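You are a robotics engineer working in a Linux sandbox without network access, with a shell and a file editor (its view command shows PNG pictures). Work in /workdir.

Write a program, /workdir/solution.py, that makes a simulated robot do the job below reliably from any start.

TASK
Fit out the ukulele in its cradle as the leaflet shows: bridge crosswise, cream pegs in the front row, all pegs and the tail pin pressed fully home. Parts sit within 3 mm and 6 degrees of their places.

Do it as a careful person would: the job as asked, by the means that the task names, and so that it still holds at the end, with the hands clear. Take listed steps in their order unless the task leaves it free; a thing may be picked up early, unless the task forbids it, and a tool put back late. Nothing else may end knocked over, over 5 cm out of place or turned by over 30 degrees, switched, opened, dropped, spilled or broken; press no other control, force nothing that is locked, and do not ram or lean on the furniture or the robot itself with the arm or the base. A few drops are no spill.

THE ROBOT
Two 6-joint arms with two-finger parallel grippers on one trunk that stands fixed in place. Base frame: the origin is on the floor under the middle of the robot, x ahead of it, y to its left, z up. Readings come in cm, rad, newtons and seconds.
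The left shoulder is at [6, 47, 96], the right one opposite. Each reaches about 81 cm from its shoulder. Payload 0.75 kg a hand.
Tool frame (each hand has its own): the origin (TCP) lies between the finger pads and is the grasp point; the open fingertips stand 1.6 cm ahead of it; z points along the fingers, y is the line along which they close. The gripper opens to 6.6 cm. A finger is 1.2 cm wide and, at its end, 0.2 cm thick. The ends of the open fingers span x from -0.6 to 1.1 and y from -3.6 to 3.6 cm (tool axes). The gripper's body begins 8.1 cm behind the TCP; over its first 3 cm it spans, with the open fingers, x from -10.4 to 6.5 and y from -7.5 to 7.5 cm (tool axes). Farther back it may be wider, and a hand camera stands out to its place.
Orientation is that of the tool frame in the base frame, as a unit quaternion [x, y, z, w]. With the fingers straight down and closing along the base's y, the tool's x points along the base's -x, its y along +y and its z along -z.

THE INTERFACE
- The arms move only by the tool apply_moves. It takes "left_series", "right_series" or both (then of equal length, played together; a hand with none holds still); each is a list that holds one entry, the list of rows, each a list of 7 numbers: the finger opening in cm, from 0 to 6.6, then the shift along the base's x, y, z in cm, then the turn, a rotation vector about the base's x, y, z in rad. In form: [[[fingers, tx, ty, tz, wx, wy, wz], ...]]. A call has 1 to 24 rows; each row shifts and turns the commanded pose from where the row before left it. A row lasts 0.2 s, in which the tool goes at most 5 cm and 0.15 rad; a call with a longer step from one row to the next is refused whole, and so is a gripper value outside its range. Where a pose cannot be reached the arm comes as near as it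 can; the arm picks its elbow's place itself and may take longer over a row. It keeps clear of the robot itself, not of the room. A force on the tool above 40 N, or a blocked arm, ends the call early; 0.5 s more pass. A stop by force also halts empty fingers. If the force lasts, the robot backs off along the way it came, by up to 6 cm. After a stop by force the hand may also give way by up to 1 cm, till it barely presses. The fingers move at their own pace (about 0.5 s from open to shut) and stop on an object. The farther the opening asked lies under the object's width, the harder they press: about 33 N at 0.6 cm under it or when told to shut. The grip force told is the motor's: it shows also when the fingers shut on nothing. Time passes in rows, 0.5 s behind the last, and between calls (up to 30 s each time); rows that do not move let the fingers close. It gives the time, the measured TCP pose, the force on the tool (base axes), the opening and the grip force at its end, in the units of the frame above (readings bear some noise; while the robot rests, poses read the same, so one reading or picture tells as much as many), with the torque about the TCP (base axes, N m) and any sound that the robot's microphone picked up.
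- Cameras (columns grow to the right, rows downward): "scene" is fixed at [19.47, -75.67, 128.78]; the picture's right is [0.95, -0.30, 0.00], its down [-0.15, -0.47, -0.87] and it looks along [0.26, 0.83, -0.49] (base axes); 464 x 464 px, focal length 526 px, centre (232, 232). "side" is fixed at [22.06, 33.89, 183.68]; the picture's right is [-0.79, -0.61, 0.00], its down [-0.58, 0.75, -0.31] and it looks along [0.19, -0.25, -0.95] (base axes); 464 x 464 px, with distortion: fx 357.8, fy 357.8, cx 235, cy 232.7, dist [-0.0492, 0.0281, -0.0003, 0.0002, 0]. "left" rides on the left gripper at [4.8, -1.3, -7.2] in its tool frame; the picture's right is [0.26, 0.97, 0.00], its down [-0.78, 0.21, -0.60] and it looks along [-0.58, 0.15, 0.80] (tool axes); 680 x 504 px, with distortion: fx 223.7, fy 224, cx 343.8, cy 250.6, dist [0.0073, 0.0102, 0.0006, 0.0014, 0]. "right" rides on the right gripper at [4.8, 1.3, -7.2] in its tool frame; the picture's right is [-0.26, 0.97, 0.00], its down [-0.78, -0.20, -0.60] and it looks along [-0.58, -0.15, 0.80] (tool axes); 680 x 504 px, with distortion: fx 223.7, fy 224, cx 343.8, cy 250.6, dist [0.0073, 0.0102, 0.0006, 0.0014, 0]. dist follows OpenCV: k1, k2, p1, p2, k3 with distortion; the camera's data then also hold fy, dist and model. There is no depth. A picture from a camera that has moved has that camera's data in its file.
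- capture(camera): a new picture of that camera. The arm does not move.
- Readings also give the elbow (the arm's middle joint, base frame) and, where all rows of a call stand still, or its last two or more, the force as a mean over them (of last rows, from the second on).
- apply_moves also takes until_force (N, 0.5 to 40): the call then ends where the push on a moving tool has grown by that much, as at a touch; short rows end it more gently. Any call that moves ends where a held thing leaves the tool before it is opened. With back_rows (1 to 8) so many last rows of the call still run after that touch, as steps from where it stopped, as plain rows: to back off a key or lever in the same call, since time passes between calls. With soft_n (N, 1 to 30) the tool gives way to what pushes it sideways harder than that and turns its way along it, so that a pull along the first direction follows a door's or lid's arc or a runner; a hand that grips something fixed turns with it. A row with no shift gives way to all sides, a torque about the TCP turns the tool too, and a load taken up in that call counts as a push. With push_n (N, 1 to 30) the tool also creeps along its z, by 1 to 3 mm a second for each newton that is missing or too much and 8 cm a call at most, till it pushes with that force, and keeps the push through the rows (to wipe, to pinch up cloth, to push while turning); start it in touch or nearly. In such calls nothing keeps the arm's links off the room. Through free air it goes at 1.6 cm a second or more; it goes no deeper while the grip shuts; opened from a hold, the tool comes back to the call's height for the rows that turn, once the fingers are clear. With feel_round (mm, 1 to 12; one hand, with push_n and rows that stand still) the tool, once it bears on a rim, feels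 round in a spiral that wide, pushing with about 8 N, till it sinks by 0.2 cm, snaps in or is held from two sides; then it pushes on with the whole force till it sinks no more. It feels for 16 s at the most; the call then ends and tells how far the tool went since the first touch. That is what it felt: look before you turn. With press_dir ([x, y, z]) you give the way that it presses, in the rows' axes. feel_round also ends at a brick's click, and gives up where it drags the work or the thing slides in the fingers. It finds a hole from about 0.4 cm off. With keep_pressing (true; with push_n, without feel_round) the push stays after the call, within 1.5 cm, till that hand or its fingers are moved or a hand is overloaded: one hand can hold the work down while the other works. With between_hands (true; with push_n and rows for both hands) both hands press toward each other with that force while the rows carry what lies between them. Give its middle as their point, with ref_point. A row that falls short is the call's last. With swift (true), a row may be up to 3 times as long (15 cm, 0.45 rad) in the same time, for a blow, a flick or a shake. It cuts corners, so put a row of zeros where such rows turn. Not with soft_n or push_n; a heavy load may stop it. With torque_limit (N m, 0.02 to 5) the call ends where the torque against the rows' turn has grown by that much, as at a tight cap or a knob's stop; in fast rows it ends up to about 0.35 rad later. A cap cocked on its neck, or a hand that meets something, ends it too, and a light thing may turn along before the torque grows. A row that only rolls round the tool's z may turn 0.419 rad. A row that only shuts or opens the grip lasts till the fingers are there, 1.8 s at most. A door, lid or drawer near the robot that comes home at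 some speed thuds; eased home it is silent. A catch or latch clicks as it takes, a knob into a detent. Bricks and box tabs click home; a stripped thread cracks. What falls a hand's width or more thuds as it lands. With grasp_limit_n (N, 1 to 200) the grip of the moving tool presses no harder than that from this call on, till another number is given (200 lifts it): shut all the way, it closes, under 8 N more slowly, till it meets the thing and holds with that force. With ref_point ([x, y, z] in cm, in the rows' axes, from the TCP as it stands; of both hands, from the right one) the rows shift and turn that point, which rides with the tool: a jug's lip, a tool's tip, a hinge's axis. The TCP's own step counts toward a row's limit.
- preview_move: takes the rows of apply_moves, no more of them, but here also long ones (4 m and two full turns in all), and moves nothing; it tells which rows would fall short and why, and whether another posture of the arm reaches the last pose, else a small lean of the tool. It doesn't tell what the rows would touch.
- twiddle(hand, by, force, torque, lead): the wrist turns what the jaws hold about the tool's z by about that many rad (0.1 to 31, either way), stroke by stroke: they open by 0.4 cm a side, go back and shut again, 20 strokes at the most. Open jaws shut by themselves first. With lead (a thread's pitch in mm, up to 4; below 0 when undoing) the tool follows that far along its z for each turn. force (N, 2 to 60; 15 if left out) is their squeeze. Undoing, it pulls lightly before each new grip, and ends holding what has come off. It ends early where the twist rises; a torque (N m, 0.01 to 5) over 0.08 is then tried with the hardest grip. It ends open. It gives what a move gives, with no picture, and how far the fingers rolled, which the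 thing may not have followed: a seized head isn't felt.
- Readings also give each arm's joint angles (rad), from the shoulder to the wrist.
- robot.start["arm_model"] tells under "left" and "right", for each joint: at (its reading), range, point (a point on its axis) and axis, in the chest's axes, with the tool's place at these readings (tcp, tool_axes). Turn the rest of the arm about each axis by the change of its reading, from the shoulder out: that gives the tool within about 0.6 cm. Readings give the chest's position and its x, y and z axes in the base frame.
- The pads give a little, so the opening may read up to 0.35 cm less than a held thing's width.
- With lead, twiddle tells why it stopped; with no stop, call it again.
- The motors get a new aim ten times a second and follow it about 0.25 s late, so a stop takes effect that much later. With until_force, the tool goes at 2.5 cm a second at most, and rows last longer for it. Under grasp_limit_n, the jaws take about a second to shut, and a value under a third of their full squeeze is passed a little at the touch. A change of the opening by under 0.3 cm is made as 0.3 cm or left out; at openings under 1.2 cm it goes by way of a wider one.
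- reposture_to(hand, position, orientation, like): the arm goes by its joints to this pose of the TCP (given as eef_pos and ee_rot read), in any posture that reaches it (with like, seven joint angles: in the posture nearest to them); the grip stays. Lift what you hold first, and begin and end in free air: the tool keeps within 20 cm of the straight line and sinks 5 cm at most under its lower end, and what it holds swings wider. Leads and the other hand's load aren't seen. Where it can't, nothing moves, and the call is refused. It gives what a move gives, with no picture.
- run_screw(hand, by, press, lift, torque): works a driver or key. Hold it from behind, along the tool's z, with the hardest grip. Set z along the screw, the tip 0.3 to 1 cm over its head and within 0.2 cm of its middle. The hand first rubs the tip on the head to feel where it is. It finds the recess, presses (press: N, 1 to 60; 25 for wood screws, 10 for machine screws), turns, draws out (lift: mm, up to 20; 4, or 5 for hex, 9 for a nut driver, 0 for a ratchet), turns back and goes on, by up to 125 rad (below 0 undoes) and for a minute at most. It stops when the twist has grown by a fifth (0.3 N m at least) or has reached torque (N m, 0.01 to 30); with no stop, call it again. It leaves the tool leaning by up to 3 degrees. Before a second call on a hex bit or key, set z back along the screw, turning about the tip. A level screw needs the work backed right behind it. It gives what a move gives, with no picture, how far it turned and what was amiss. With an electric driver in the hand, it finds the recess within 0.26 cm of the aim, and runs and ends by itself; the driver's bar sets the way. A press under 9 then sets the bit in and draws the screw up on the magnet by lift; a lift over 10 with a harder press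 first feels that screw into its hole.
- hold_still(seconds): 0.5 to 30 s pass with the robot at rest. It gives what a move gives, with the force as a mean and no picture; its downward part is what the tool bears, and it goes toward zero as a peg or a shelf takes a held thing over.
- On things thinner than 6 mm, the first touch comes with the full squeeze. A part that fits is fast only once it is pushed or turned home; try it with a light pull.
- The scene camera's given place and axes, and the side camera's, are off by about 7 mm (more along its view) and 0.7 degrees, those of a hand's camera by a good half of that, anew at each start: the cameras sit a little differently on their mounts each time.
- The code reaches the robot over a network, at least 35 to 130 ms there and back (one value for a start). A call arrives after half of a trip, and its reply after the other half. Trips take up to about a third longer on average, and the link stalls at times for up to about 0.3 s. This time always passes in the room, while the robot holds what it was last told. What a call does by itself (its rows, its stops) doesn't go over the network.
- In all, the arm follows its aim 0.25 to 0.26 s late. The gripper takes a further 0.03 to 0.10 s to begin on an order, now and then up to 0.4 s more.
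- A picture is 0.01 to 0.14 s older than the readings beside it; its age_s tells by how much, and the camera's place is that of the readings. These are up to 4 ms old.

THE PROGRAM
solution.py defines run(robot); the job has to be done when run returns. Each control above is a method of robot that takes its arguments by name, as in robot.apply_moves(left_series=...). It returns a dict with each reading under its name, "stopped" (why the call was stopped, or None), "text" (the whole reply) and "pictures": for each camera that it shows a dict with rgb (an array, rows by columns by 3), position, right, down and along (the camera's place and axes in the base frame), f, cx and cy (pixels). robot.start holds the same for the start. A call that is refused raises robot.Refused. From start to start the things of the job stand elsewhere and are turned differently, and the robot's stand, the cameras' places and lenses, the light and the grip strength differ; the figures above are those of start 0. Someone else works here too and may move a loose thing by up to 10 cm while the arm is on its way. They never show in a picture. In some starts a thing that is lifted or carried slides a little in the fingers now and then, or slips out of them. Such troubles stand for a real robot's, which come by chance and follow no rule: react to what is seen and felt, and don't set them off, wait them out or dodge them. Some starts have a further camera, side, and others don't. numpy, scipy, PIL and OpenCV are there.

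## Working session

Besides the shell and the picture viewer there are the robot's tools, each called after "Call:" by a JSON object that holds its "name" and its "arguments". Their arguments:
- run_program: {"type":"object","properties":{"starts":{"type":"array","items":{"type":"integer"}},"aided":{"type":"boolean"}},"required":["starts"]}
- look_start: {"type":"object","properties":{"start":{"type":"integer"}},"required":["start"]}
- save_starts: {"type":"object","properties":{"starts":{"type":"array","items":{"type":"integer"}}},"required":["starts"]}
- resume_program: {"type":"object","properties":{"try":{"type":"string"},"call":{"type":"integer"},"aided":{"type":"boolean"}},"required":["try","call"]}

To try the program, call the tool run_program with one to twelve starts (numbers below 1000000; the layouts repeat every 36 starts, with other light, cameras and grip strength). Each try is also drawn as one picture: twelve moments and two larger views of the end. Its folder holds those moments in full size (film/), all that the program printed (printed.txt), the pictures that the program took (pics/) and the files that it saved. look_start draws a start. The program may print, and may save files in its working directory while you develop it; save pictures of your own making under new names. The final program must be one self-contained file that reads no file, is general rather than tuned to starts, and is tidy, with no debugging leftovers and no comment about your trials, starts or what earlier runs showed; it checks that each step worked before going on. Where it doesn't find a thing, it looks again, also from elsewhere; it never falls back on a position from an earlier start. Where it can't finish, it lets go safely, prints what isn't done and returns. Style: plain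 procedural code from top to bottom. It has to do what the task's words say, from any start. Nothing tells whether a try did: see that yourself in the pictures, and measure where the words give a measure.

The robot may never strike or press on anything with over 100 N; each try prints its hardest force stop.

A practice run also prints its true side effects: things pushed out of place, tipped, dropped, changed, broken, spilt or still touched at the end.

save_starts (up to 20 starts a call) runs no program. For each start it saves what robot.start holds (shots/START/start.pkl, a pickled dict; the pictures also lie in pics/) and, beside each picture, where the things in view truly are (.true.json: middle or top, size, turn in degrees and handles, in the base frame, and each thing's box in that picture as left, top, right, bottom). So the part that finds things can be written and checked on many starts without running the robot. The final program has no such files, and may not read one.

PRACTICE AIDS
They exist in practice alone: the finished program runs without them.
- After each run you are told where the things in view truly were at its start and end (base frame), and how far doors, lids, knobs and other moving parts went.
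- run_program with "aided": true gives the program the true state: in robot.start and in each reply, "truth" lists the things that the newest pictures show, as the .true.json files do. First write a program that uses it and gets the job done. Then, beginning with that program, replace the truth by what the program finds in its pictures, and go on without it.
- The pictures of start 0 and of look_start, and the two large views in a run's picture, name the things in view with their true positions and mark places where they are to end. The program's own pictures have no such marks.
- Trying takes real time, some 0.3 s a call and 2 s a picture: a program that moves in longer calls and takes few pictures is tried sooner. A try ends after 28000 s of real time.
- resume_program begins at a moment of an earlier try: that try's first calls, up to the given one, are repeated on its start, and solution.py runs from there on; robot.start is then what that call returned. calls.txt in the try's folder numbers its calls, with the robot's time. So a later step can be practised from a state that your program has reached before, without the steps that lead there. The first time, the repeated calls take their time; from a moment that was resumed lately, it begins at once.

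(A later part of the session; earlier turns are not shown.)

```bash
cd /workdir && wc -l src/*.py dev/hooks.py && cat src/00_head.py src/10_geom.py src/15_kinematics.py src/20_shapes.py
```

```text
    6 src/00_head.py
   74 src/10_geom.py
   57 src/15_kinematics.py
   66 src/20_shapes.py
  259 src/30_vision.py
  120 src/35_things.py
  236 src/40_scene.py
  188 src/50_arm.py
  144 src/60_plan.py
   93 src/70_survey.py
  342 src/75_hands.py
   63 src/80_job.py
   83 dev/hooks.py
 1731 total
"""Fits out the Tahitian ukulele in its cradle, in the order of the leaflet."""
import cv2
import numpy as np
from scipy.spatial import ConvexHull
from scipy.spatial.transform import Rotation

# ---------------------------------------------------------------- poses (4 x 4 matrices, cm)

UP = np.array([0.0, 0.0, 1.0])
DEG = np.pi / 180


def unit(v):
    v = np.asarray(v, float)
    return v / np.maximum(np.linalg.norm(v, axis=-1, keepdims=True), 1e-12)


def pose(place=(0, 0, 0), axes=np.eye(3)):
    T = np.eye(4)
    T[:3, :3], T[:3, 3] = axes, place
    return T


def turn(rotvec):
    return Rotation.from_rotvec(np.reshape(rotvec, (-1, 3))).as_matrix().reshape(np.shape(rotvec) + (3,))


def spin(axis, degrees):
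    return pose(axes=turn(np.eye(3)["xyz".index(axis)] * degrees * DEG))


def inv(T):
    return pose(-T[:3, :3].T @ T[:3, 3], T[:3, :3].T)


def carry(T, points):
    return np.asarray(points, float) @ T[:3, :3].T + T[:3, 3]


def shifted(T, shift):
    return pose(T[:3, 3] + shift, T[:3, :3])


def twisted(T, twist):
    """T shifted by twist[:3] and turned by twist[3:] about its own origin, in the outer axes."""
    return pose(T[:3, 3] + twist[:3], turn(twist[3:]) @ T[:3, :3])


def twist_to(A, B):
    return np.r_[B[:3, 3] - A[:3, 3], Rotation.from_matrix(B[:3, :3] @ A[:3, :3].T).as_rotvec()]


def skew(v):
    v = np.asarray(v, float)
    o = np.zeros(v.shape[:-1])
    rows = [[o, -v[..., 2], v[..., 1]], [v[..., 2], o, -v[..., 0]], [-v[..., 1], v[..., 0], o]]
    return np.stack([np.stack(r, -1) for r in rows], -2)


def spread(shift, degrees, axes=np.eye(3)):
    """Covariance of a twist from its deviations along and about the given axes."""
    A = np.kron(np.eye(2), axes)
    return A @ np.diag(np.r_[np.ones(3) * shift, np.ones(3) * degrees * DEG] ** 2) @ A.T


def lever(cov, arm):
    """The covariance of a twist, taken about a point that lies `arm` from its pivot."""
    A = np.eye(6)
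    A[:3, 3:] = -skew(arm)
    return A @ cov @ A.T


def heading(T):
    return np.arctan2(T[1, 0], T[0, 0]) / DEG


def lean(T):
    return np.arccos(np.clip(T[2, 2], -1, 1)) / DEG


# ---------------------------------------------------------------- arm kinematics

TURNING = [0, 1, 3, 4, 5, 6]
WRIST_AXES = np.array([[0.0, 0.0, 1.0], [0.0, 1.0, 0.0], [-1.0, 0.0, 0.0]])


def about(axis, angles):
    return turn(np.multiply.outer(angles, np.eye(3)[axis]))


def links_of(start, hand):
    """Lengths and joint limits of an arm, from the robot's own model."""
    model = start["arm_model"][hand]
    points, at = np.array(model["point"]), np.array(model["at"])
    upper, ahead = points[3] - points[1], np.cross(model["axis"][1], UP)
    return dict(shoulder=points[1] + start["chest position"], upper=np.linalg.norm(upper),
                rest=np.arctan2(upper[2], upper @ ahead) + at[1], fore=np.linalg.norm(points[5] - points[3]),
                hand=np.linalg.norm(model["tcp"] - points[5]), sense=model["axis"][0][2], limits=np.array(model["range"])[TURNING])


def skeleton(links, q):
    """The tool's pose, and a point and the direction of each joint's axis."""
    s = links["sense"]
    waist = about(2, s * q[0])
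    fore = waist @ about(1, q[1] + q[2] - np.pi / 2) @ about(0, s * q[3])
    hand = fore @ about(1, q[4]) @ about(0, s * q[5])
    elbow = links["shoulder"] + links["upper"] * (waist @ about(1, q[1] - links["rest"]))[:, 0]
    wrist = elbow + links["fore"] * fore[:, 0]
    points = np.array([links["shoulder"], links["shoulder"], elbow, wrist, wrist, wrist])
    axes = np.array([s * UP, waist[:, 1], waist[:, 1], s * fore[:, 0], fore[:, 1], s * hand[:, 0]])
    return pose(wrist + links["hand"] * hand[:, 0], hand @ WRIST_AXES), points, axes


def tool_at(links, q):
    return skeleton(links, q)[0]


def within_reach(links, q, bend):
    """The joints inside their limits, the hand drawn in till the elbow has that bend at least."""
    q = q + max(0, bend - q[2]) * np.array([0, -0.5, 1, 0, -0.5, 0])
    return np.clip(q, links["limits"][:, 0] + 0.04, links["limits"][:, 1] - 0.04)


def joints_for(links, T):
    """Joint angles, elbow up, for one tool pose or a stack of them. Out of reach the elbow comes out straight."""
    s, a, b = links["sense"], links["upper"], links["fore"]
    wrist = T[..., :3, 3] - links["hand"] * T[..., :3, 2] - links["shoulder"]
    far = np.linalg.norm(wrist, axis=-1)
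    bearing, rise = np.arctan2(wrist[..., 1], wrist[..., 0]), np.arcsin(wrist[..., 2] / far)
    upper = rise + np.arccos(np.clip((a * a + far * far - b * b) / (2 * a * far), -1, 1))
    fore = rise - np.arccos(np.clip((b * b + far * far - a * a) / (2 * b * far), -1, 1))
    M = np.swapaxes(about(2, bearing) @ about(1, -fore), -1, -2) @ T[..., :3, :3] @ WRIST_AXES.T
    shoulder = links["rest"] - upper
    return np.stack([s * bearing, shoulder, np.pi / 2 - fore - shoulder, s * np.arctan2(M[..., 1, 0], -M[..., 2, 0]),
                     np.arccos(np.clip(M[..., 0, 0], -1, 1)), s * np.arctan2(M[..., 0, 1], M[..., 0, 2])], -1)


# ---------------------------------------------------------------- shapes

# A paint is a box in (log red/green, log blue/green, log green), taken against the table's green. Glossy paints have a second box.
PAINTS = {
    "table": [[(-0.09, 0.09), (-0.12, 0.12), (-0.85, 0.45)]],
    "orange": [[(0.46, 0.72), (-0.75, -0.03), (-0.62, 0.35)], [(0.34, 0.50), (-0.03, 0.20), (-0.10, 0.70)]],
    "wood": [[(0.31, 0.44), (-0.32, -0.04), (-0.40, 0.55)]],
    "cream": [[(0.18, 0.33), (-0.02, 0.25), (-0.45, 0.90)]],
    "brown": [[(0.30, 0.62), (-0.35, 0.15), (-1.50, -0.35)], [(0.28, 0.45), (0.00, 0.25), (-0.80, -0.08)]],
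    "black": [[(-0.15, 0.60), (-0.45, 0.45), (-4.00, -0.85)]],
    "ebony": [[(-0.15, 0.45), (-0.30, 0.50), (-4.00, -1.00)], [(0.13, 0.32), (0.08, 0.32), (-1.00, -0.25)]],
    "ink": [[(-0.10, 1.60), (-1.60, 0.45), (-4.00, -0.55)]],
    "brass": [[(0.28, 1.00), (-2.20, -0.66), (-1.60, 0.10)], [(0.30, 0.60), (-1.10, -0.52), (-0.05, 0.90)]],
    "teal": [[(-0.35, 0.12), (-0.15, 0.35), (-2.50, -0.70)], [(0.05, 0.22), (0.12, 0.32), (-0.90, 0.15)]],
    "petal": [[(0.12, 0.32), (0.02, 0.30), (-0.25, 1.20)]],
    "any": [[(-9, 9), (-9, 9), (-9, 9)]],
}
PAINT = {name: k for k, name in enumerate(PAINTS)}
PAINT_BOX = np.array([[boxes[0], boxes[-1]] for boxes in PAINTS.values()], np.float32)
PAINT_SOFT = np.array([0.05, 0.08, 0.14], np.float32)


def circle(radius, x=0.0, y=0.0, n=24):
    a = np.arange(n) * 2 * np.pi / n
    return np.c_[x + radius * np.cos(a), y + radius * np.sin(a)]


def oblong(length, width, x=0.0, y=0.0):
    return np.array([[1, 1], [-1, 1], [-1, -1], [1, -1]]) * [length / 2, width / 2] + [x, y]


def at_height(outline, z):
    return np.c_[outline, np.full(len(outline), float(z))]


def solid(points, paint, weight=1.0):
    """A convex piece. Its outline in a picture is fitted with that weight."""
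    points = np.asarray(points, float)
    planes = np.unique(np.round(ConvexHull(points).equations, 5), axis=0)
    middle = points.mean(0)
    return dict(points=points, planes=planes, paint=PAINT[paint], weight=weight, middle=middle,
                radius=np.linalg.norm(points - middle, axis=1).max())


def prism(outline, z0, z1, paint, weight=1.0):
    return solid(np.r_[at_height(outline, z0), at_height(outline, z1)], paint, weight)


def lathe(profile, paint, weight=1.0, x=0.0, y=0.0):
    return solid(np.vstack([at_height(circle(r, x, y), z) for r, z in profile]), paint, weight)


def marks(outline, z, breadth, inside, outside="any", weight=1.0, wall=0, closed=True):
    """Edges that run anticlockwise round a patch of that breadth on a level face, as rows of
    start, end, inner paint, outer paint, weight, the wall below (+1: seen, -1: hidden, 0: either), and breadth."""
    a = at_height(outline, z)
    rest = np.tile([PAINT[inside], PAINT[outside], weight, wall, breadth], (len(a), 1))
    rows = np.c_[a, np.roll(a, -1, 0), rest]
    return rows if closed else rows[:-1]


def shape(solids, edges=(), showing=1.0):
    """Of a shiny thing's edges only a share is showing."""
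    return dict(solids=solids, marks=np.vstack([np.zeros((0, 11)), *edges]), showing=showing)
```

```bash
cd /workdir && cat src/30_vision.py src/35_things.py
```

```text
# ---------------------------------------------------------------- fitting shapes to pictures

GAMMA = 2.2
BLOOM = 0.3


def read_picture(picture):
    """A picture brought to even exposure, with the colour of the table in it and the camera's lens."""
    rgb = picture["rgb"].astype(np.float32)
    few = rgb[::4, ::4].reshape(-1, 3)
    log = np.log(few + 2)
    green = (2 * log[:, 1] - log[:, 0] - log[:, 2] > 0.25) & (log[:, 1] > log[:, 0] + 0.03) & (few[:, 1] > 0.35 * np.percentile(few[:, 1], 80))
    table = np.median(few[green], axis=0) if green.mean() > 0.01 else np.array([0.83, 1, 0.76]) * 0.8 * np.percentile(few[:, 1], 80)
    gain = 120 / max(table[1], 5)
    return dict(rgb=rgb * np.float32(gain), table=np.log(table * gain + 6).astype(np.float32), maps={},
                dist=np.array(picture.get("dist", np.zeros(5)), float), focal=np.array([picture["f"], picture.get("fy", picture["f"])]),
                centre=np.array([picture["cx"], picture["cy"]]) - 0.5)


def to_pixels(view, flat):
    """Pixels of points given on the plane one unit ahead of the camera."""
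    k1, k2, p1, p2, _ = view["dist"]
    x, y = np.clip(flat[..., 0], -4, 4), np.clip(flat[..., 1], -4, 4)
    r2 = x * x + y * y
    gain = 1 + k1 * r2 + k2 * r2 * r2
    bent = np.stack([x * gain + 2 * p1 * x * y + p2 * (r2 + 2 * x * x), y * gain + p1 * (r2 + 2 * y * y) + 2 * p2 * x * y], -1)
    return bent * view["focal"] + view["centre"]


def from_pixels(view, pixels):
    flat = (np.asarray(pixels, float) - view["centre"]) / view["focal"]
    for _ in range(12):
        flat = flat + 0.8 * (pixels - to_pixels(view, flat)) / view["focal"]
    return np.concatenate([flat, np.ones(flat.shape[:-1] + (1,))], -1)


def flatten(points):
    return points[..., :2] / np.maximum(points[..., 2:], 0.3)


def project(view, points):
    return to_pixels(view, flatten(carry(inv(view["pose"]), points)))


def in_frame(view, pixels, margin=3):
    height, width = view["rgb"].shape[:2]
    return ((pixels >= margin) & (pixels <= [width - 1 - margin, height - 1 - margin])).all(-1)


def lookup(image, pixels, border=cv2.BORDER_REPLICATE):
    return cv2.remap(image, pixels.astype(np.float32), None, cv2.INTER_LINEAR, borderMode=border)


def hues(view, rgb):
    log = np.log(np.maximum(rgb, 0) + 6) - view["table"]
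    return np.stack([log[..., 0] - log[..., 1], log[..., 2] - log[..., 1], log[..., 1]], -1)


def likeness(hue, boxes):
    excess = [np.maximum(np.maximum(boxes[..., k, :, 0] - hue, hue - boxes[..., k, :, 1]), 0) / PAINT_SOFT for k in (0, 1)]
    return np.exp(-0.5 * np.minimum(*(np.einsum("...i,...i", e, e) for e in excess)))


def paint_map(view, paint, blur=0):
    maps = view["maps"]
    if "hue" not in maps:
        maps["hue"] = hues(view, cv2.GaussianBlur(view["rgb"], (0, 0), 0.7))
    if (paint, blur) not in maps:
        maps[paint, blur] = (cv2.GaussianBlur(paint_map(view, paint), (0, 0), blur) if blur
                             else likeness(maps["hue"], PAINT_BOX[paint]))
    return maps[paint, blur]


def cast(rays, pieces, own=None):
    """Depth and paint of what rays from the camera meet first. Pieces are (solid, its pose in the camera's frame)."""
    depth, paint = np.full(len(rays), np.inf), np.full(len(rays), PAINT["any"])
    directions = unit(rays)
    for k, (piece, T) in enumerate(pieces):
        middle = carry(T, piece["middle"])
        far = np.linalg.norm(middle)
        near = directions @ middle > (np.sqrt(far ** 2 - piece["radius"] ** 2) if far > piece["radius"] else -far)
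        if own is not None:
            near &= own != k
        if not near.any():
            continue
        normals = piece["planes"][:, :3] @ T[:3, :3].T
        offsets = piece["planes"][:, 3] - normals @ T[:3, 3]
        rate = rays[near] @ normals.T
        rate[np.abs(rate) < 1e-9] = 1e-9
        t = -offsets / rate
        enter, leave = np.where(rate < 0, t, 0).max(1), np.where(rate > 0, t, np.inf).min(1)
        hit = (enter < leave) & (enter < depth[near])
        rows = np.flatnonzero(near)[hit]
        depth[rows], paint[rows] = enter[hit], piece["paint"]
    return depth, paint


def pieces_of(view, placed):
    to_camera = inv(view["pose"])
    return [(piece, to_camera @ T) for form, T in placed for piece in form["solids"]]


def edge_samples(view, placed, others=(), step=3.0, margin=2.0):
    """Points along the edges of the placed shapes that the camera sees past each other and the other shapes."""
    rows, count = [np.zeros((0, 10))], 0
    for form, T in placed:
        C = inv(view["pose"]) @ T
        m = form["marks"]
        a, b = carry(C, m[:, :3]), carry(C, m[:, 3:6])
        wall_seen = (np.cross(b - a, C[:3, 2]) * a).sum(1) < 0
        along, inward = (flatten(a + 0.01 * unit(step)) - flatten(a) for step in (b - a, np.cross(C[:3, 2], b - a)))
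        breadth = 100 * view["focal"][0] * m[:, 10] * np.abs((unit(along)[:, ::-1] * inward) @ [1, -1])
        keep = (unit(a) @ C[:3, 2] < -0.12) & (breadth > 2.4) & ((m[:, 9] == 0) | ((m[:, 9] > 0) == wall_seen))
        rows.append(np.c_[b, a, m[:, 6:9], np.full(len(m), -1)][keep])
        for piece in form["solids"]:
            points = carry(C, piece["points"])
            if piece["weight"] and points[:, 2].min() > 0.5:
                rim = points[cv2.convexHull(flatten(points).astype(np.float32) * 200, returnPoints=False)[:, 0]]
                rest = np.tile([piece["paint"], PAINT["any"], piece["weight"], count], (len(rim), 1))
                rows.append(np.c_[rim, np.roll(rim, -1, 0), rest])
            count += 1
    rows = np.vstack(rows)
    rows = rows[(rows[:, 2] > 0.5) & (rows[:, 5] > 0.5)]
    ends = to_pixels(view, flatten(rows[:, :6].reshape(-1, 2, 3)))
    lengths = np.minimum(np.linalg.norm(ends[:, 1] - ends[:, 0], axis=1), 900)
    total = np.cumsum(lengths)
    places = np.arange(step / 2, total[-1], step) if len(rows) else np.zeros(0)
    k = np.searchsorted(total, places)
    share = 1 - (total[k] - places) / np.maximum(lengths[k], 1e-9)
    rows = rows[k]
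    share = share * rows[:, 2] / (share * rows[:, 2] + (1 - share) * rows[:, 5])
    points = rows[:, :3] + share[:, None] * (rows[:, 3:6] - rows[:, :3])
    flat = flatten(points)
    pixels = to_pixels(view, flat)
    along = unit(to_pixels(view, flatten(points + 1e-3 * unit(rows[:, 3:6] - rows[:, :3]))) - pixels)
    outward = np.c_[along[:, 1], -along[:, 0]]
    keep = in_frame(view, pixels)
    rows, points, flat, pixels, outward = (v[keep] for v in (rows, points, flat, pixels, outward))
    inside, outside, own = rows[:, 6].astype(int), rows[:, 7].astype(int), rows[:, 9].astype(int)
    pieces, strangers = pieces_of(view, placed), pieces_of(view, others)
    keep = np.ones(len(rows), bool)
    for side in (-1, 1):
        rays = np.c_[flat + side * margin * outward / view["focal"], np.ones(len(flat))]
        (depth, paint), (cover, cover_paint) = cast(rays, pieces, own), cast(rays, strangers)
        keep &= (depth > points[:, 2] - np.where(own < 0, 0.25 + 0.035 * points[:, 2], 0.1)) & (cover > points[:, 2] - 0.1)
    keep &= (own < 0) | (np.where(depth < cover, paint, cover_paint) != inside)
    found = dict(points=carry(view["pose"], points), pixels=pixels, outward=outward, inside=inside, outside=outside, weight=rows[:, 8])
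    return {name: values[keep] for name, values in found.items()}


def pixel_rates(view, points, pivot):
    """How the pixels of points move as their body is twisted about the pivot."""
    base = project(view, points)
    rates = np.stack([(project(view, points + 0.01 * e) - base) / 0.01 for e in np.eye(3)], -1)
    return np.concatenate([rates, -rates @ skew(points - pivot)], -1)


def find_edges(view, samples, reach):
    """For each sample: how far outward its edge lies in the picture, and how well that edge matches its paints."""
    pixels, outward = samples["pixels"], samples["outward"]
    steps = np.arange(-2 * (reach + 2), 2 * (reach + 2) + 1) / 2
    line = pixels[:, None] + steps[:, None] * outward[:, None]
    along = (outward[:, ::-1] * [1, -1])[:, None]
    profile = sum(lookup(view["rgb"], line + s * along) for s in (-0.8, 0, 0.8)) / 3
    hue = hues(view, profile)
    inner, outer = hue[:, :-8], hue[:, 8:]
    box_in, box_out = PAINT_BOX[samples["inside"]][:, None], PAINT_BOX[samples["outside"]][:, None]
    match = np.where((samples["outside"] == PAINT["any"])[:, None], 1 - 0.7 * likeness(outer, box_in), likeness(outer, box_out))
    match = match * likeness(inner, box_in)
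    contrast = profile[:, 8:] - profile[:, :-8]
    slope = ((profile[:, 5:-3] - profile[:, 3:-5]) * unit(contrast)).sum(-1)
    level = profile[:, 4:-4].mean(-1) + 25
    quality = match * np.clip(slope / level / 0.12 - 0.25, 0, 1)
    peak = (slope[:, 1:-1] >= slope[:, :-2]) & (slope[:, 1:-1] > slope[:, 2:])
    offsets = steps[5:-5]
    worth = peak * quality[:, 1:-1] * np.sqrt(np.maximum(slope[:, 1:-1], 0)) * np.exp(-(offsets / reach) ** 2)
    k, n = worth.argmax(1), np.arange(len(pixels))
    light = (profile[n[:, None], k[:, None] + np.arange(1, 10)] / 120) ** GAMMA
    rise = np.maximum(((light[:, 2:] - light[:, :-2]) * unit(light[:, -1] - light[:, 0])[:, None]).sum(-1), 1e-6) ** 3
    return offsets[k] + rise @ np.arange(-3, 4) / 2 / rise.sum(1), quality[n, k + 1] * peak[n, k]


def sift(view, form, T, cov, others, blurs, dice):
    """The pose within the covariance at which the shape's paints best lie on those of the picture."""
    start, root = T, np.linalg.cholesky(cov)
    mean, scatter = np.zeros(6), 2 * np.eye(6)
    for blur in blurs:
        T = twisted(start, root @ mean)
        s = edge_samples(view, [(form, T)], others, step=max(2.0, blur), margin=1.0)
        if len(s["pixels"]) < 8:
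            return T
        thin = slice(None, None, 1 + len(s["pixels"]) // 260)
        s = {name: values[thin] for name, values in s.items()}
        rates = pixel_rates(view, s["points"], T[:3, 3]) @ root
        free = s["outside"] == PAINT["any"]
        centre = mean
        for _ in range(3):
            tries = np.r_[[mean], dice.multivariate_normal(mean, scatter, 500)]
            pixels = s["pixels"] + np.einsum("nij,kj->kni", rates, tries - centre)
            score = np.zeros(pixels.shape[:2])
            for paint in np.unique(s["inside"]):
                rows, image = s["inside"] == paint, paint_map(view, paint, blur)
                span = (blur + 0.7) * s["outward"][rows]
                score[:, rows] = lookup(image, pixels[:, rows] - span) - lookup(image, pixels[:, rows] + span)
            for paint in np.unique(s["outside"][~free]):
                rows, image = s["outside"] == paint, paint_map(view, paint, blur)
                span = (blur + 0.7) * s["outward"][rows]
                score[:, rows] = (score[:, rows] + lookup(image, pixels[:, rows] + span) - lookup(image, pixels[:, rows] - span)) / 2
            total = (score * in_frame(view, pixels, 0)).mean(1) - 0.002 * (tries ** 2).sum(1)
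            best = tries[np.argsort(-total)[:25]]
            mean, scatter = best[:6].mean(0), 0.85 * np.cov(best.T) + 0.2 * scatter
    return twisted(start, root @ mean)


def snap(view, form, expected, cov, others, T):
    """Draws the shape's edges from pose T onto those of the picture, where all of them may lie outward by the bloom (pixels)."""
    prior = np.diag(np.full(7, BLOOM ** -2))
    prior[:6, :6] = np.linalg.inv(cov)
    for reach in (5, 3, 2):
        s = edge_samples(view, [(form, T)], others, step=2.5)
        if len(s["pixels"]) < 8:
            return dict(pose=expected, cov=cov, share=0.0, count=0)
        offsets, quality = find_edges(view, s, reach)
        rates = np.c_[np.einsum("ni,nij->nj", s["outward"], pixel_rates(view, s["points"], T[:3, 3])), np.ones(len(offsets))]
        gone, twist = np.r_[twist_to(expected, T), 0], np.zeros(7)
        for scale in np.geomspace(0.6 * reach, 0.22 * reach + 0.1, 6):
            weight = 1.5 * quality * s["weight"] / (1 + ((offsets - rates @ twist) / scale) ** 2) ** 2
            information = prior + (rates.T * weight) @ rates
            twist = np.linalg.solve(information, (rates.T * weight) @ offsets - prior @ gone)
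        T = twisted(T, twist[:6])
    good = (quality > 0.25) & (np.abs(offsets - rates @ twist) < 1.0)
    return dict(pose=T, cov=np.linalg.inv(information)[:6, :6], share=np.average(good, weights=s["weight"]) / form["showing"], count=int(good.sum()))


def merit(found):
    return found["share"] * found["count"] ** 0.5


def fit(view, form, T, cov, others=(), start=None, tries=3):
    """Fits a shape that is expected at T, within cov (start: where it is known to show). Gives its pose,
    that pose's covariance, the share of its visible edges that were found, and their number."""
    best = snap(view, form, T, cov, others, T if start is None else start)
    s = edge_samples(view, [(form, T)], others, step=6)
    if start is not None or len(s["pixels"]) < 4:
        return best
    rates = np.einsum("ni,nij->nj", s["outward"], pixel_rates(view, s["points"], T[:3, 3]))
    doubt = np.sqrt(np.einsum("ni,ij,nj", rates, cov, rates) / len(rates))
    blurs = [blur for blur in (16, 10, 6, 3, 1.5) if blur <= max(1.5, min(doubt, 0.3 * np.ptp(s["pixels"], axis=0).max()))]
    dice, rough = np.random.default_rng(0), T
    for _ in range(tries):
        rough = sift(view, form, rough, cov, others, blurs, dice)
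        found = snap(view, form, T, cov, others, rough)
        if merit(found) > 1.05 * merit(best):
            best = found
        if best["share"] > 0.75:
            break
    return best


# ---------------------------------------------------------------- the things of the job (cm)

# The ukulele's frame: the middle of the sound hole on the top face, y toward the tail.
HALF_BODY = np.array([[1.31, 10.54], [2.92, 10.26], [4.39, 9.63], [5.78, 8.57], [6.83, 7.08], [7.68, 5.47], [8.14, 3.41],
                      [8.33, 1.2], [8.31, -1.02], [7.83, -3.04], [7.08, -5.52], [5.88, -8.11], [5.12, -10.37], [4.55, -12.34],
                      [3.43, -14.69], [2.36, -16.59], [2.2, -18.0], [2.11, -25.0], [2.11, -31.89], [2.78, -33.09],
                      [3.72, -34.65], [3.85, -37.0], [3.95, -41.0], [3.97, -44.61], [3.45, -45.83], [2.53, -46.48], [1.38, -46.9]])
TOP_HEIGHT = 3.8
TAIL_HOLE, NUT_SLOT, DOWELS = 8.3, -31.85, (-14.5, -27.5)
MEDALLION_PITS = [(2.7, -8.5), (-2.7, -8.5)]
PEG_ROWS, PEG_COLUMNS = {"black": 2.3, "cream": -2.3}, (-35.5, -38.5, -41.5, -44.5)
FINGERTIP = np.array([0.34, 0.0, 1.6])


def mirrored(half):
    return np.r_[half[::-1], half * [-1, 1]]


def ukulele_shape():
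    edges = [marks(mirrored(HALF_BODY), -0.1, 4, "orange", "table", 0.3, -1), marks(mirrored(HALF_BODY), -2.5, 4, "orange", "any", 0.1, 1),
             marks(circle(0.43, 0, TAIL_HOLE, 16), 0, 0.85, "ink", "orange"), marks(oblong(3.66, 0.87, 0, NUT_SLOT), 0, 0.85, "ink", "orange", 0.5),
             marks(circle(5.05, n=48), 0, 0.5, "any", "orange", 0.3, -1)]
    for k in range(36):
        angles, radii = (10 * k + np.array([-4.18, 0, 4.18])) * DEG, np.array([5.47, 6.59, 5.47])
        edges.append(marks(np.c_[radii * np.cos(angles), radii * np.sin(angles)], 0, 0.5, "ink", "orange", closed=False))
    edges += [marks(circle(0.435, x, y, 16), 0, 0.85, "ink", "orange") for x in PEG_ROWS.values() for y in PEG_COLUMNS]
    edges += [marks(circle(1.45, x, y), 0, 1.5, "any", "orange", 0.5, -1) for x, y in MEDALLION_PITS]
    solids = [prism(mirrored(HALF_BODY[a:b]) * [0.97, 1], -2.5, -0.1, "orange", 0) for a, b in ((15, 19), (0, 16), (18, 27))]
    solids += [prism(circle(4.6), -1, -0.09, "ink", 0)] + [lathe([(0.3, 0), (0.3, 0.66), (0.19, 0.9)], "cream", 1, 0, y) for y in DOWELS]
    return shape(solids, edges)


def fingers_shape(width):
    """The two fingers at that opening, in the tool's frame."""
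    wedge = np.array([(0.84, 0, 1.6), (-0.165, 0, 1.6), (0.84, 0.18, 1.6), (-0.165, 0.18, 1.6), (1.9, 0.55, -3.75), (1.9, 2.55, -3.75),
                      (-2.69, 0.71, -5.45), (-2.69, 2.85, -5.45), (1.57, 0.7, -5.45), (1.57, 2.5, -5.45)])
    bulge = [(1.77, -3.8), (2.27, -4.3), (2.52, -4.85), (2.42, -5.45), (1.8, -5.85), (1.8, -9), (-2.8, -9), (-2.8, -5.3), (-0.3, -3.8)]
    root = np.array([(x, y, z) for x, z in bulge for y in (0.15 - 0.1 * z, 2.6)])
    return shape([solid(points * [1, side, 1] + [0, side * width / 2, 0], "black", weight)
                  for side in (-1, 1) for points, weight in ((wedge, 1), (root, 0))])


def peg_shape(paint):
    return shape([lathe([(0.3, 0), (0.4, 0.15), (0.4, 1.35)], paint, 0.2), lathe([(0.68, 1.35), (0.68, 1.56)], paint), lathe([(0.36, 1.56), (0.36, 2.39)], paint),
                  lathe([(0.64, 2.39), (0.8, 2.54), (0.8, 3.62), (0.58, 3.9)], paint)])


def pin_shape():
    return shape([lathe([(0.3, 0), (0.4, 0.15), (0.4, 1.35)], "brass", 0.3), lathe([(0.75, 1.35), (0.75, 1.57)], "brass", 0.6),
                  lathe([(0.45, 1.57), (0.9, 1.96), (0.9, 2.87), (0.6, 3.18)], "brass")],
                 [marks(circle(radius), z, 0.8, "brass", "brass", 0.6, wall) for radius, z, wall in ((0.6, 3.18, 0), (0.9, 2.87, 1), (0.9, 1.96, 1))], 0.82)


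def medallion_shape():
    angles = np.arange(7, 18) * np.pi / 6
    petal = np.c_[0.72 + 0.45 * np.cos(angles), 0.26 * np.sin(angles)]
    return shape([prism(circle(0.9), 1.3, 1.401, "petal", 0), lathe([(1.4, 0), (1.4, 1.2), (1.23, 1.4)], "teal", 0.5)],
                 [marks(petal @ about(2, k * np.pi / 3)[:2, :2], 1.4, 0.5, "petal", closed=False) for k in range(6)])


def soundboard_shape():
    return shape([prism(oblong(5.4, 1.8), 0.6, 1.8, "brown", 1.5), prism(circle(5, n=48), 0, 0.6, "wood", 0.7)],
                 [marks(oblong(4.47, 0.48), 1.8, 0.48, "ink", weight=0.5)])


def fretboard_shape():
    holes = [marks(circle(0.345, 0, y, 12), 0.8, 0.69, "any", "brown", 2) for y in (6.65, -6.35)]
    frets = [21.47 - 31.72 * 2 ** (-k / 12) for k in (1, *range(3, 13), 14, 15)]
    sides = [marks(np.array([[-1.9, y - side * 0.07], [1.9, y - side * 0.07]])[::-side], 0.82, 0.3, "brown", weight=0.3, closed=False)
             for y in frets for side in (-1, 1)]
    return shape([prism(oblong(4.2, 20.4), 0, 0.8, "brown")], holes + sides)


def rack_shape():
    return shape([prism(oblong(9.43, 23.9), 0, 1.75, "wood")])


def block_shape():
    return shape([prism(oblong(6, 10), 0, 1.0, "wood")], [marks(oblong(3.65, 0.9, 0, y), 1.0, 0.9, "any", "wood", 0.2) for y in (-3, 3)])


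def leaflet_shape():
    """The room behind the ukulele in which the leaflet leans back."""
    return shape([solid([(x, y, z - TOP_HEIGHT) for x, z in ((10, 0), (24, 27), (45, 27), (45, 0)) for y in (-56, 14)], "any", 0)])


def across(axis, width, heights, drawback=0.0):
    return [(np.array([0, 0, z]), np.eye(3)["xy".index(axis)], width, drawback + 0.3 * k) for k, z in enumerate(heights)]


# Per kind: its shape; the ways it can lie (turn about x, and the turn about z after which it looks the same); where to
# pinch it (point, closing direction, width, drawback); the step between turns that fit alike; the foot that goes into its
# seat, and how deep; by how many degrees to dip its far side along x and y, how far short of the seat to land it, and how
# far below to aim while it bears on the rim; from what depth on it is caught; how near the bottom it counts as home; and
# the forces with which to push it in from the grip and to press it from above.
LOOSE_FIT = dict(depth=0.6, bearing=0.1, entry=0.03, home=0.25, pushes=(), presses=(5, 10))
PUSH_FIT = dict(lies=[(0, 15), (82, 360)], alike=15, foot=at_height(circle(0.3, n=8), 0), depth=1.35, cants=[(0, 0)], lead=(0, 0),
                bearing=0.5, entry=0.2, home=-np.inf, pushes=(7, 14), presses=(18, 22, 26, 30, 26, 30))
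KINDS = {
    "ukulele": dict(form=ukulele_shape(), lies=[(0, 360)], raised=TOP_HEIGHT - 2.5),
    "rack": dict(form=rack_shape(), lies=[(0, 180)]),
    "block": dict(form=block_shape(), lies=[(0, 180)]),
    "soundboard": dict(LOOSE_FIT, form=soundboard_shape(), lies=[(0, 180)], alike=180, foot=at_height(circle(5), 0), cants=[(1.8, 1.8)], lead=(0.25, 0.25),
                       pinches=across("y", 1.8, [1.1]) + across("x", 5.4, [1.1], 2.0)),
    "fretboard": dict(LOOSE_FIT, form=fretboard_shape(), lies=[(0, 180)], alike=360, raised=0.4, slant=np.array([0.4, 3, 10]), asides=[(-4.5, 0, 0)],
                      foot=np.array([[0, 6.65, 0], [0, -6.35, 0]]), depth=0.9, cants=[(0, 0), (-5, 0), (-10, 0)], lead=(0.03, 0.03), bearing=0.4, entry=0.25,
                      pinches=[(np.array([0, y, 0.4]), np.eye(3)[0], 4.2, (y / 6) ** 2) for y in range(-8, 9, 2)]),
    "nut": dict(LOOSE_FIT, form=shape([prism(oblong(3.6, 0.8), 0, 1.8, "ebony")]), lies=[(0, 180), (90, 180)], alike=180,
                foot=at_height(oblong(3.6, 0.8), 0), cants=[(4, 4)], lead=(0.4, 0.13),
                pinches=across("y", 0.8, [1.1, 1.35, 1.55]) + across("x", 3.6, [1.1, 1.4], 0.6)),
    "saddle": dict(LOOSE_FIT, form=shape([prism(oblong(4.4, 0.4), 0, 1.9, "cream")]), lies=[(0, 180), (90, 180)], alike=180,
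                   foot=at_height(oblong(4.4, 0.4), 0), cants=[(3.5, 6)], lead=(0.4, 0.12), pinches=across("y", 0.4, [1.2]) + across("x", 4.4, [1.2], 0.6)),
    "medallion": dict(LOOSE_FIT, form=medallion_shape(), lies=[(0, 60)], alike=15, foot=at_height(circle(1.4), 0), cants=[(6, 6)], lead=(0.25, 0.25),
                      pinches=across("x", 2.8, [0.85])),
    "tail pin": dict(PUSH_FIT, form=pin_shape(), pinches=across("x", 1.8, [2.2])),
    "cream peg": dict(PUSH_FIT, form=peg_shape("cream"), pinches=across("x", 1.6, [2.75])),
    "black peg": dict(PUSH_FIT, form=peg_shape("ebony"), pinches=across("x", 1.6, [2.75])),
}
```

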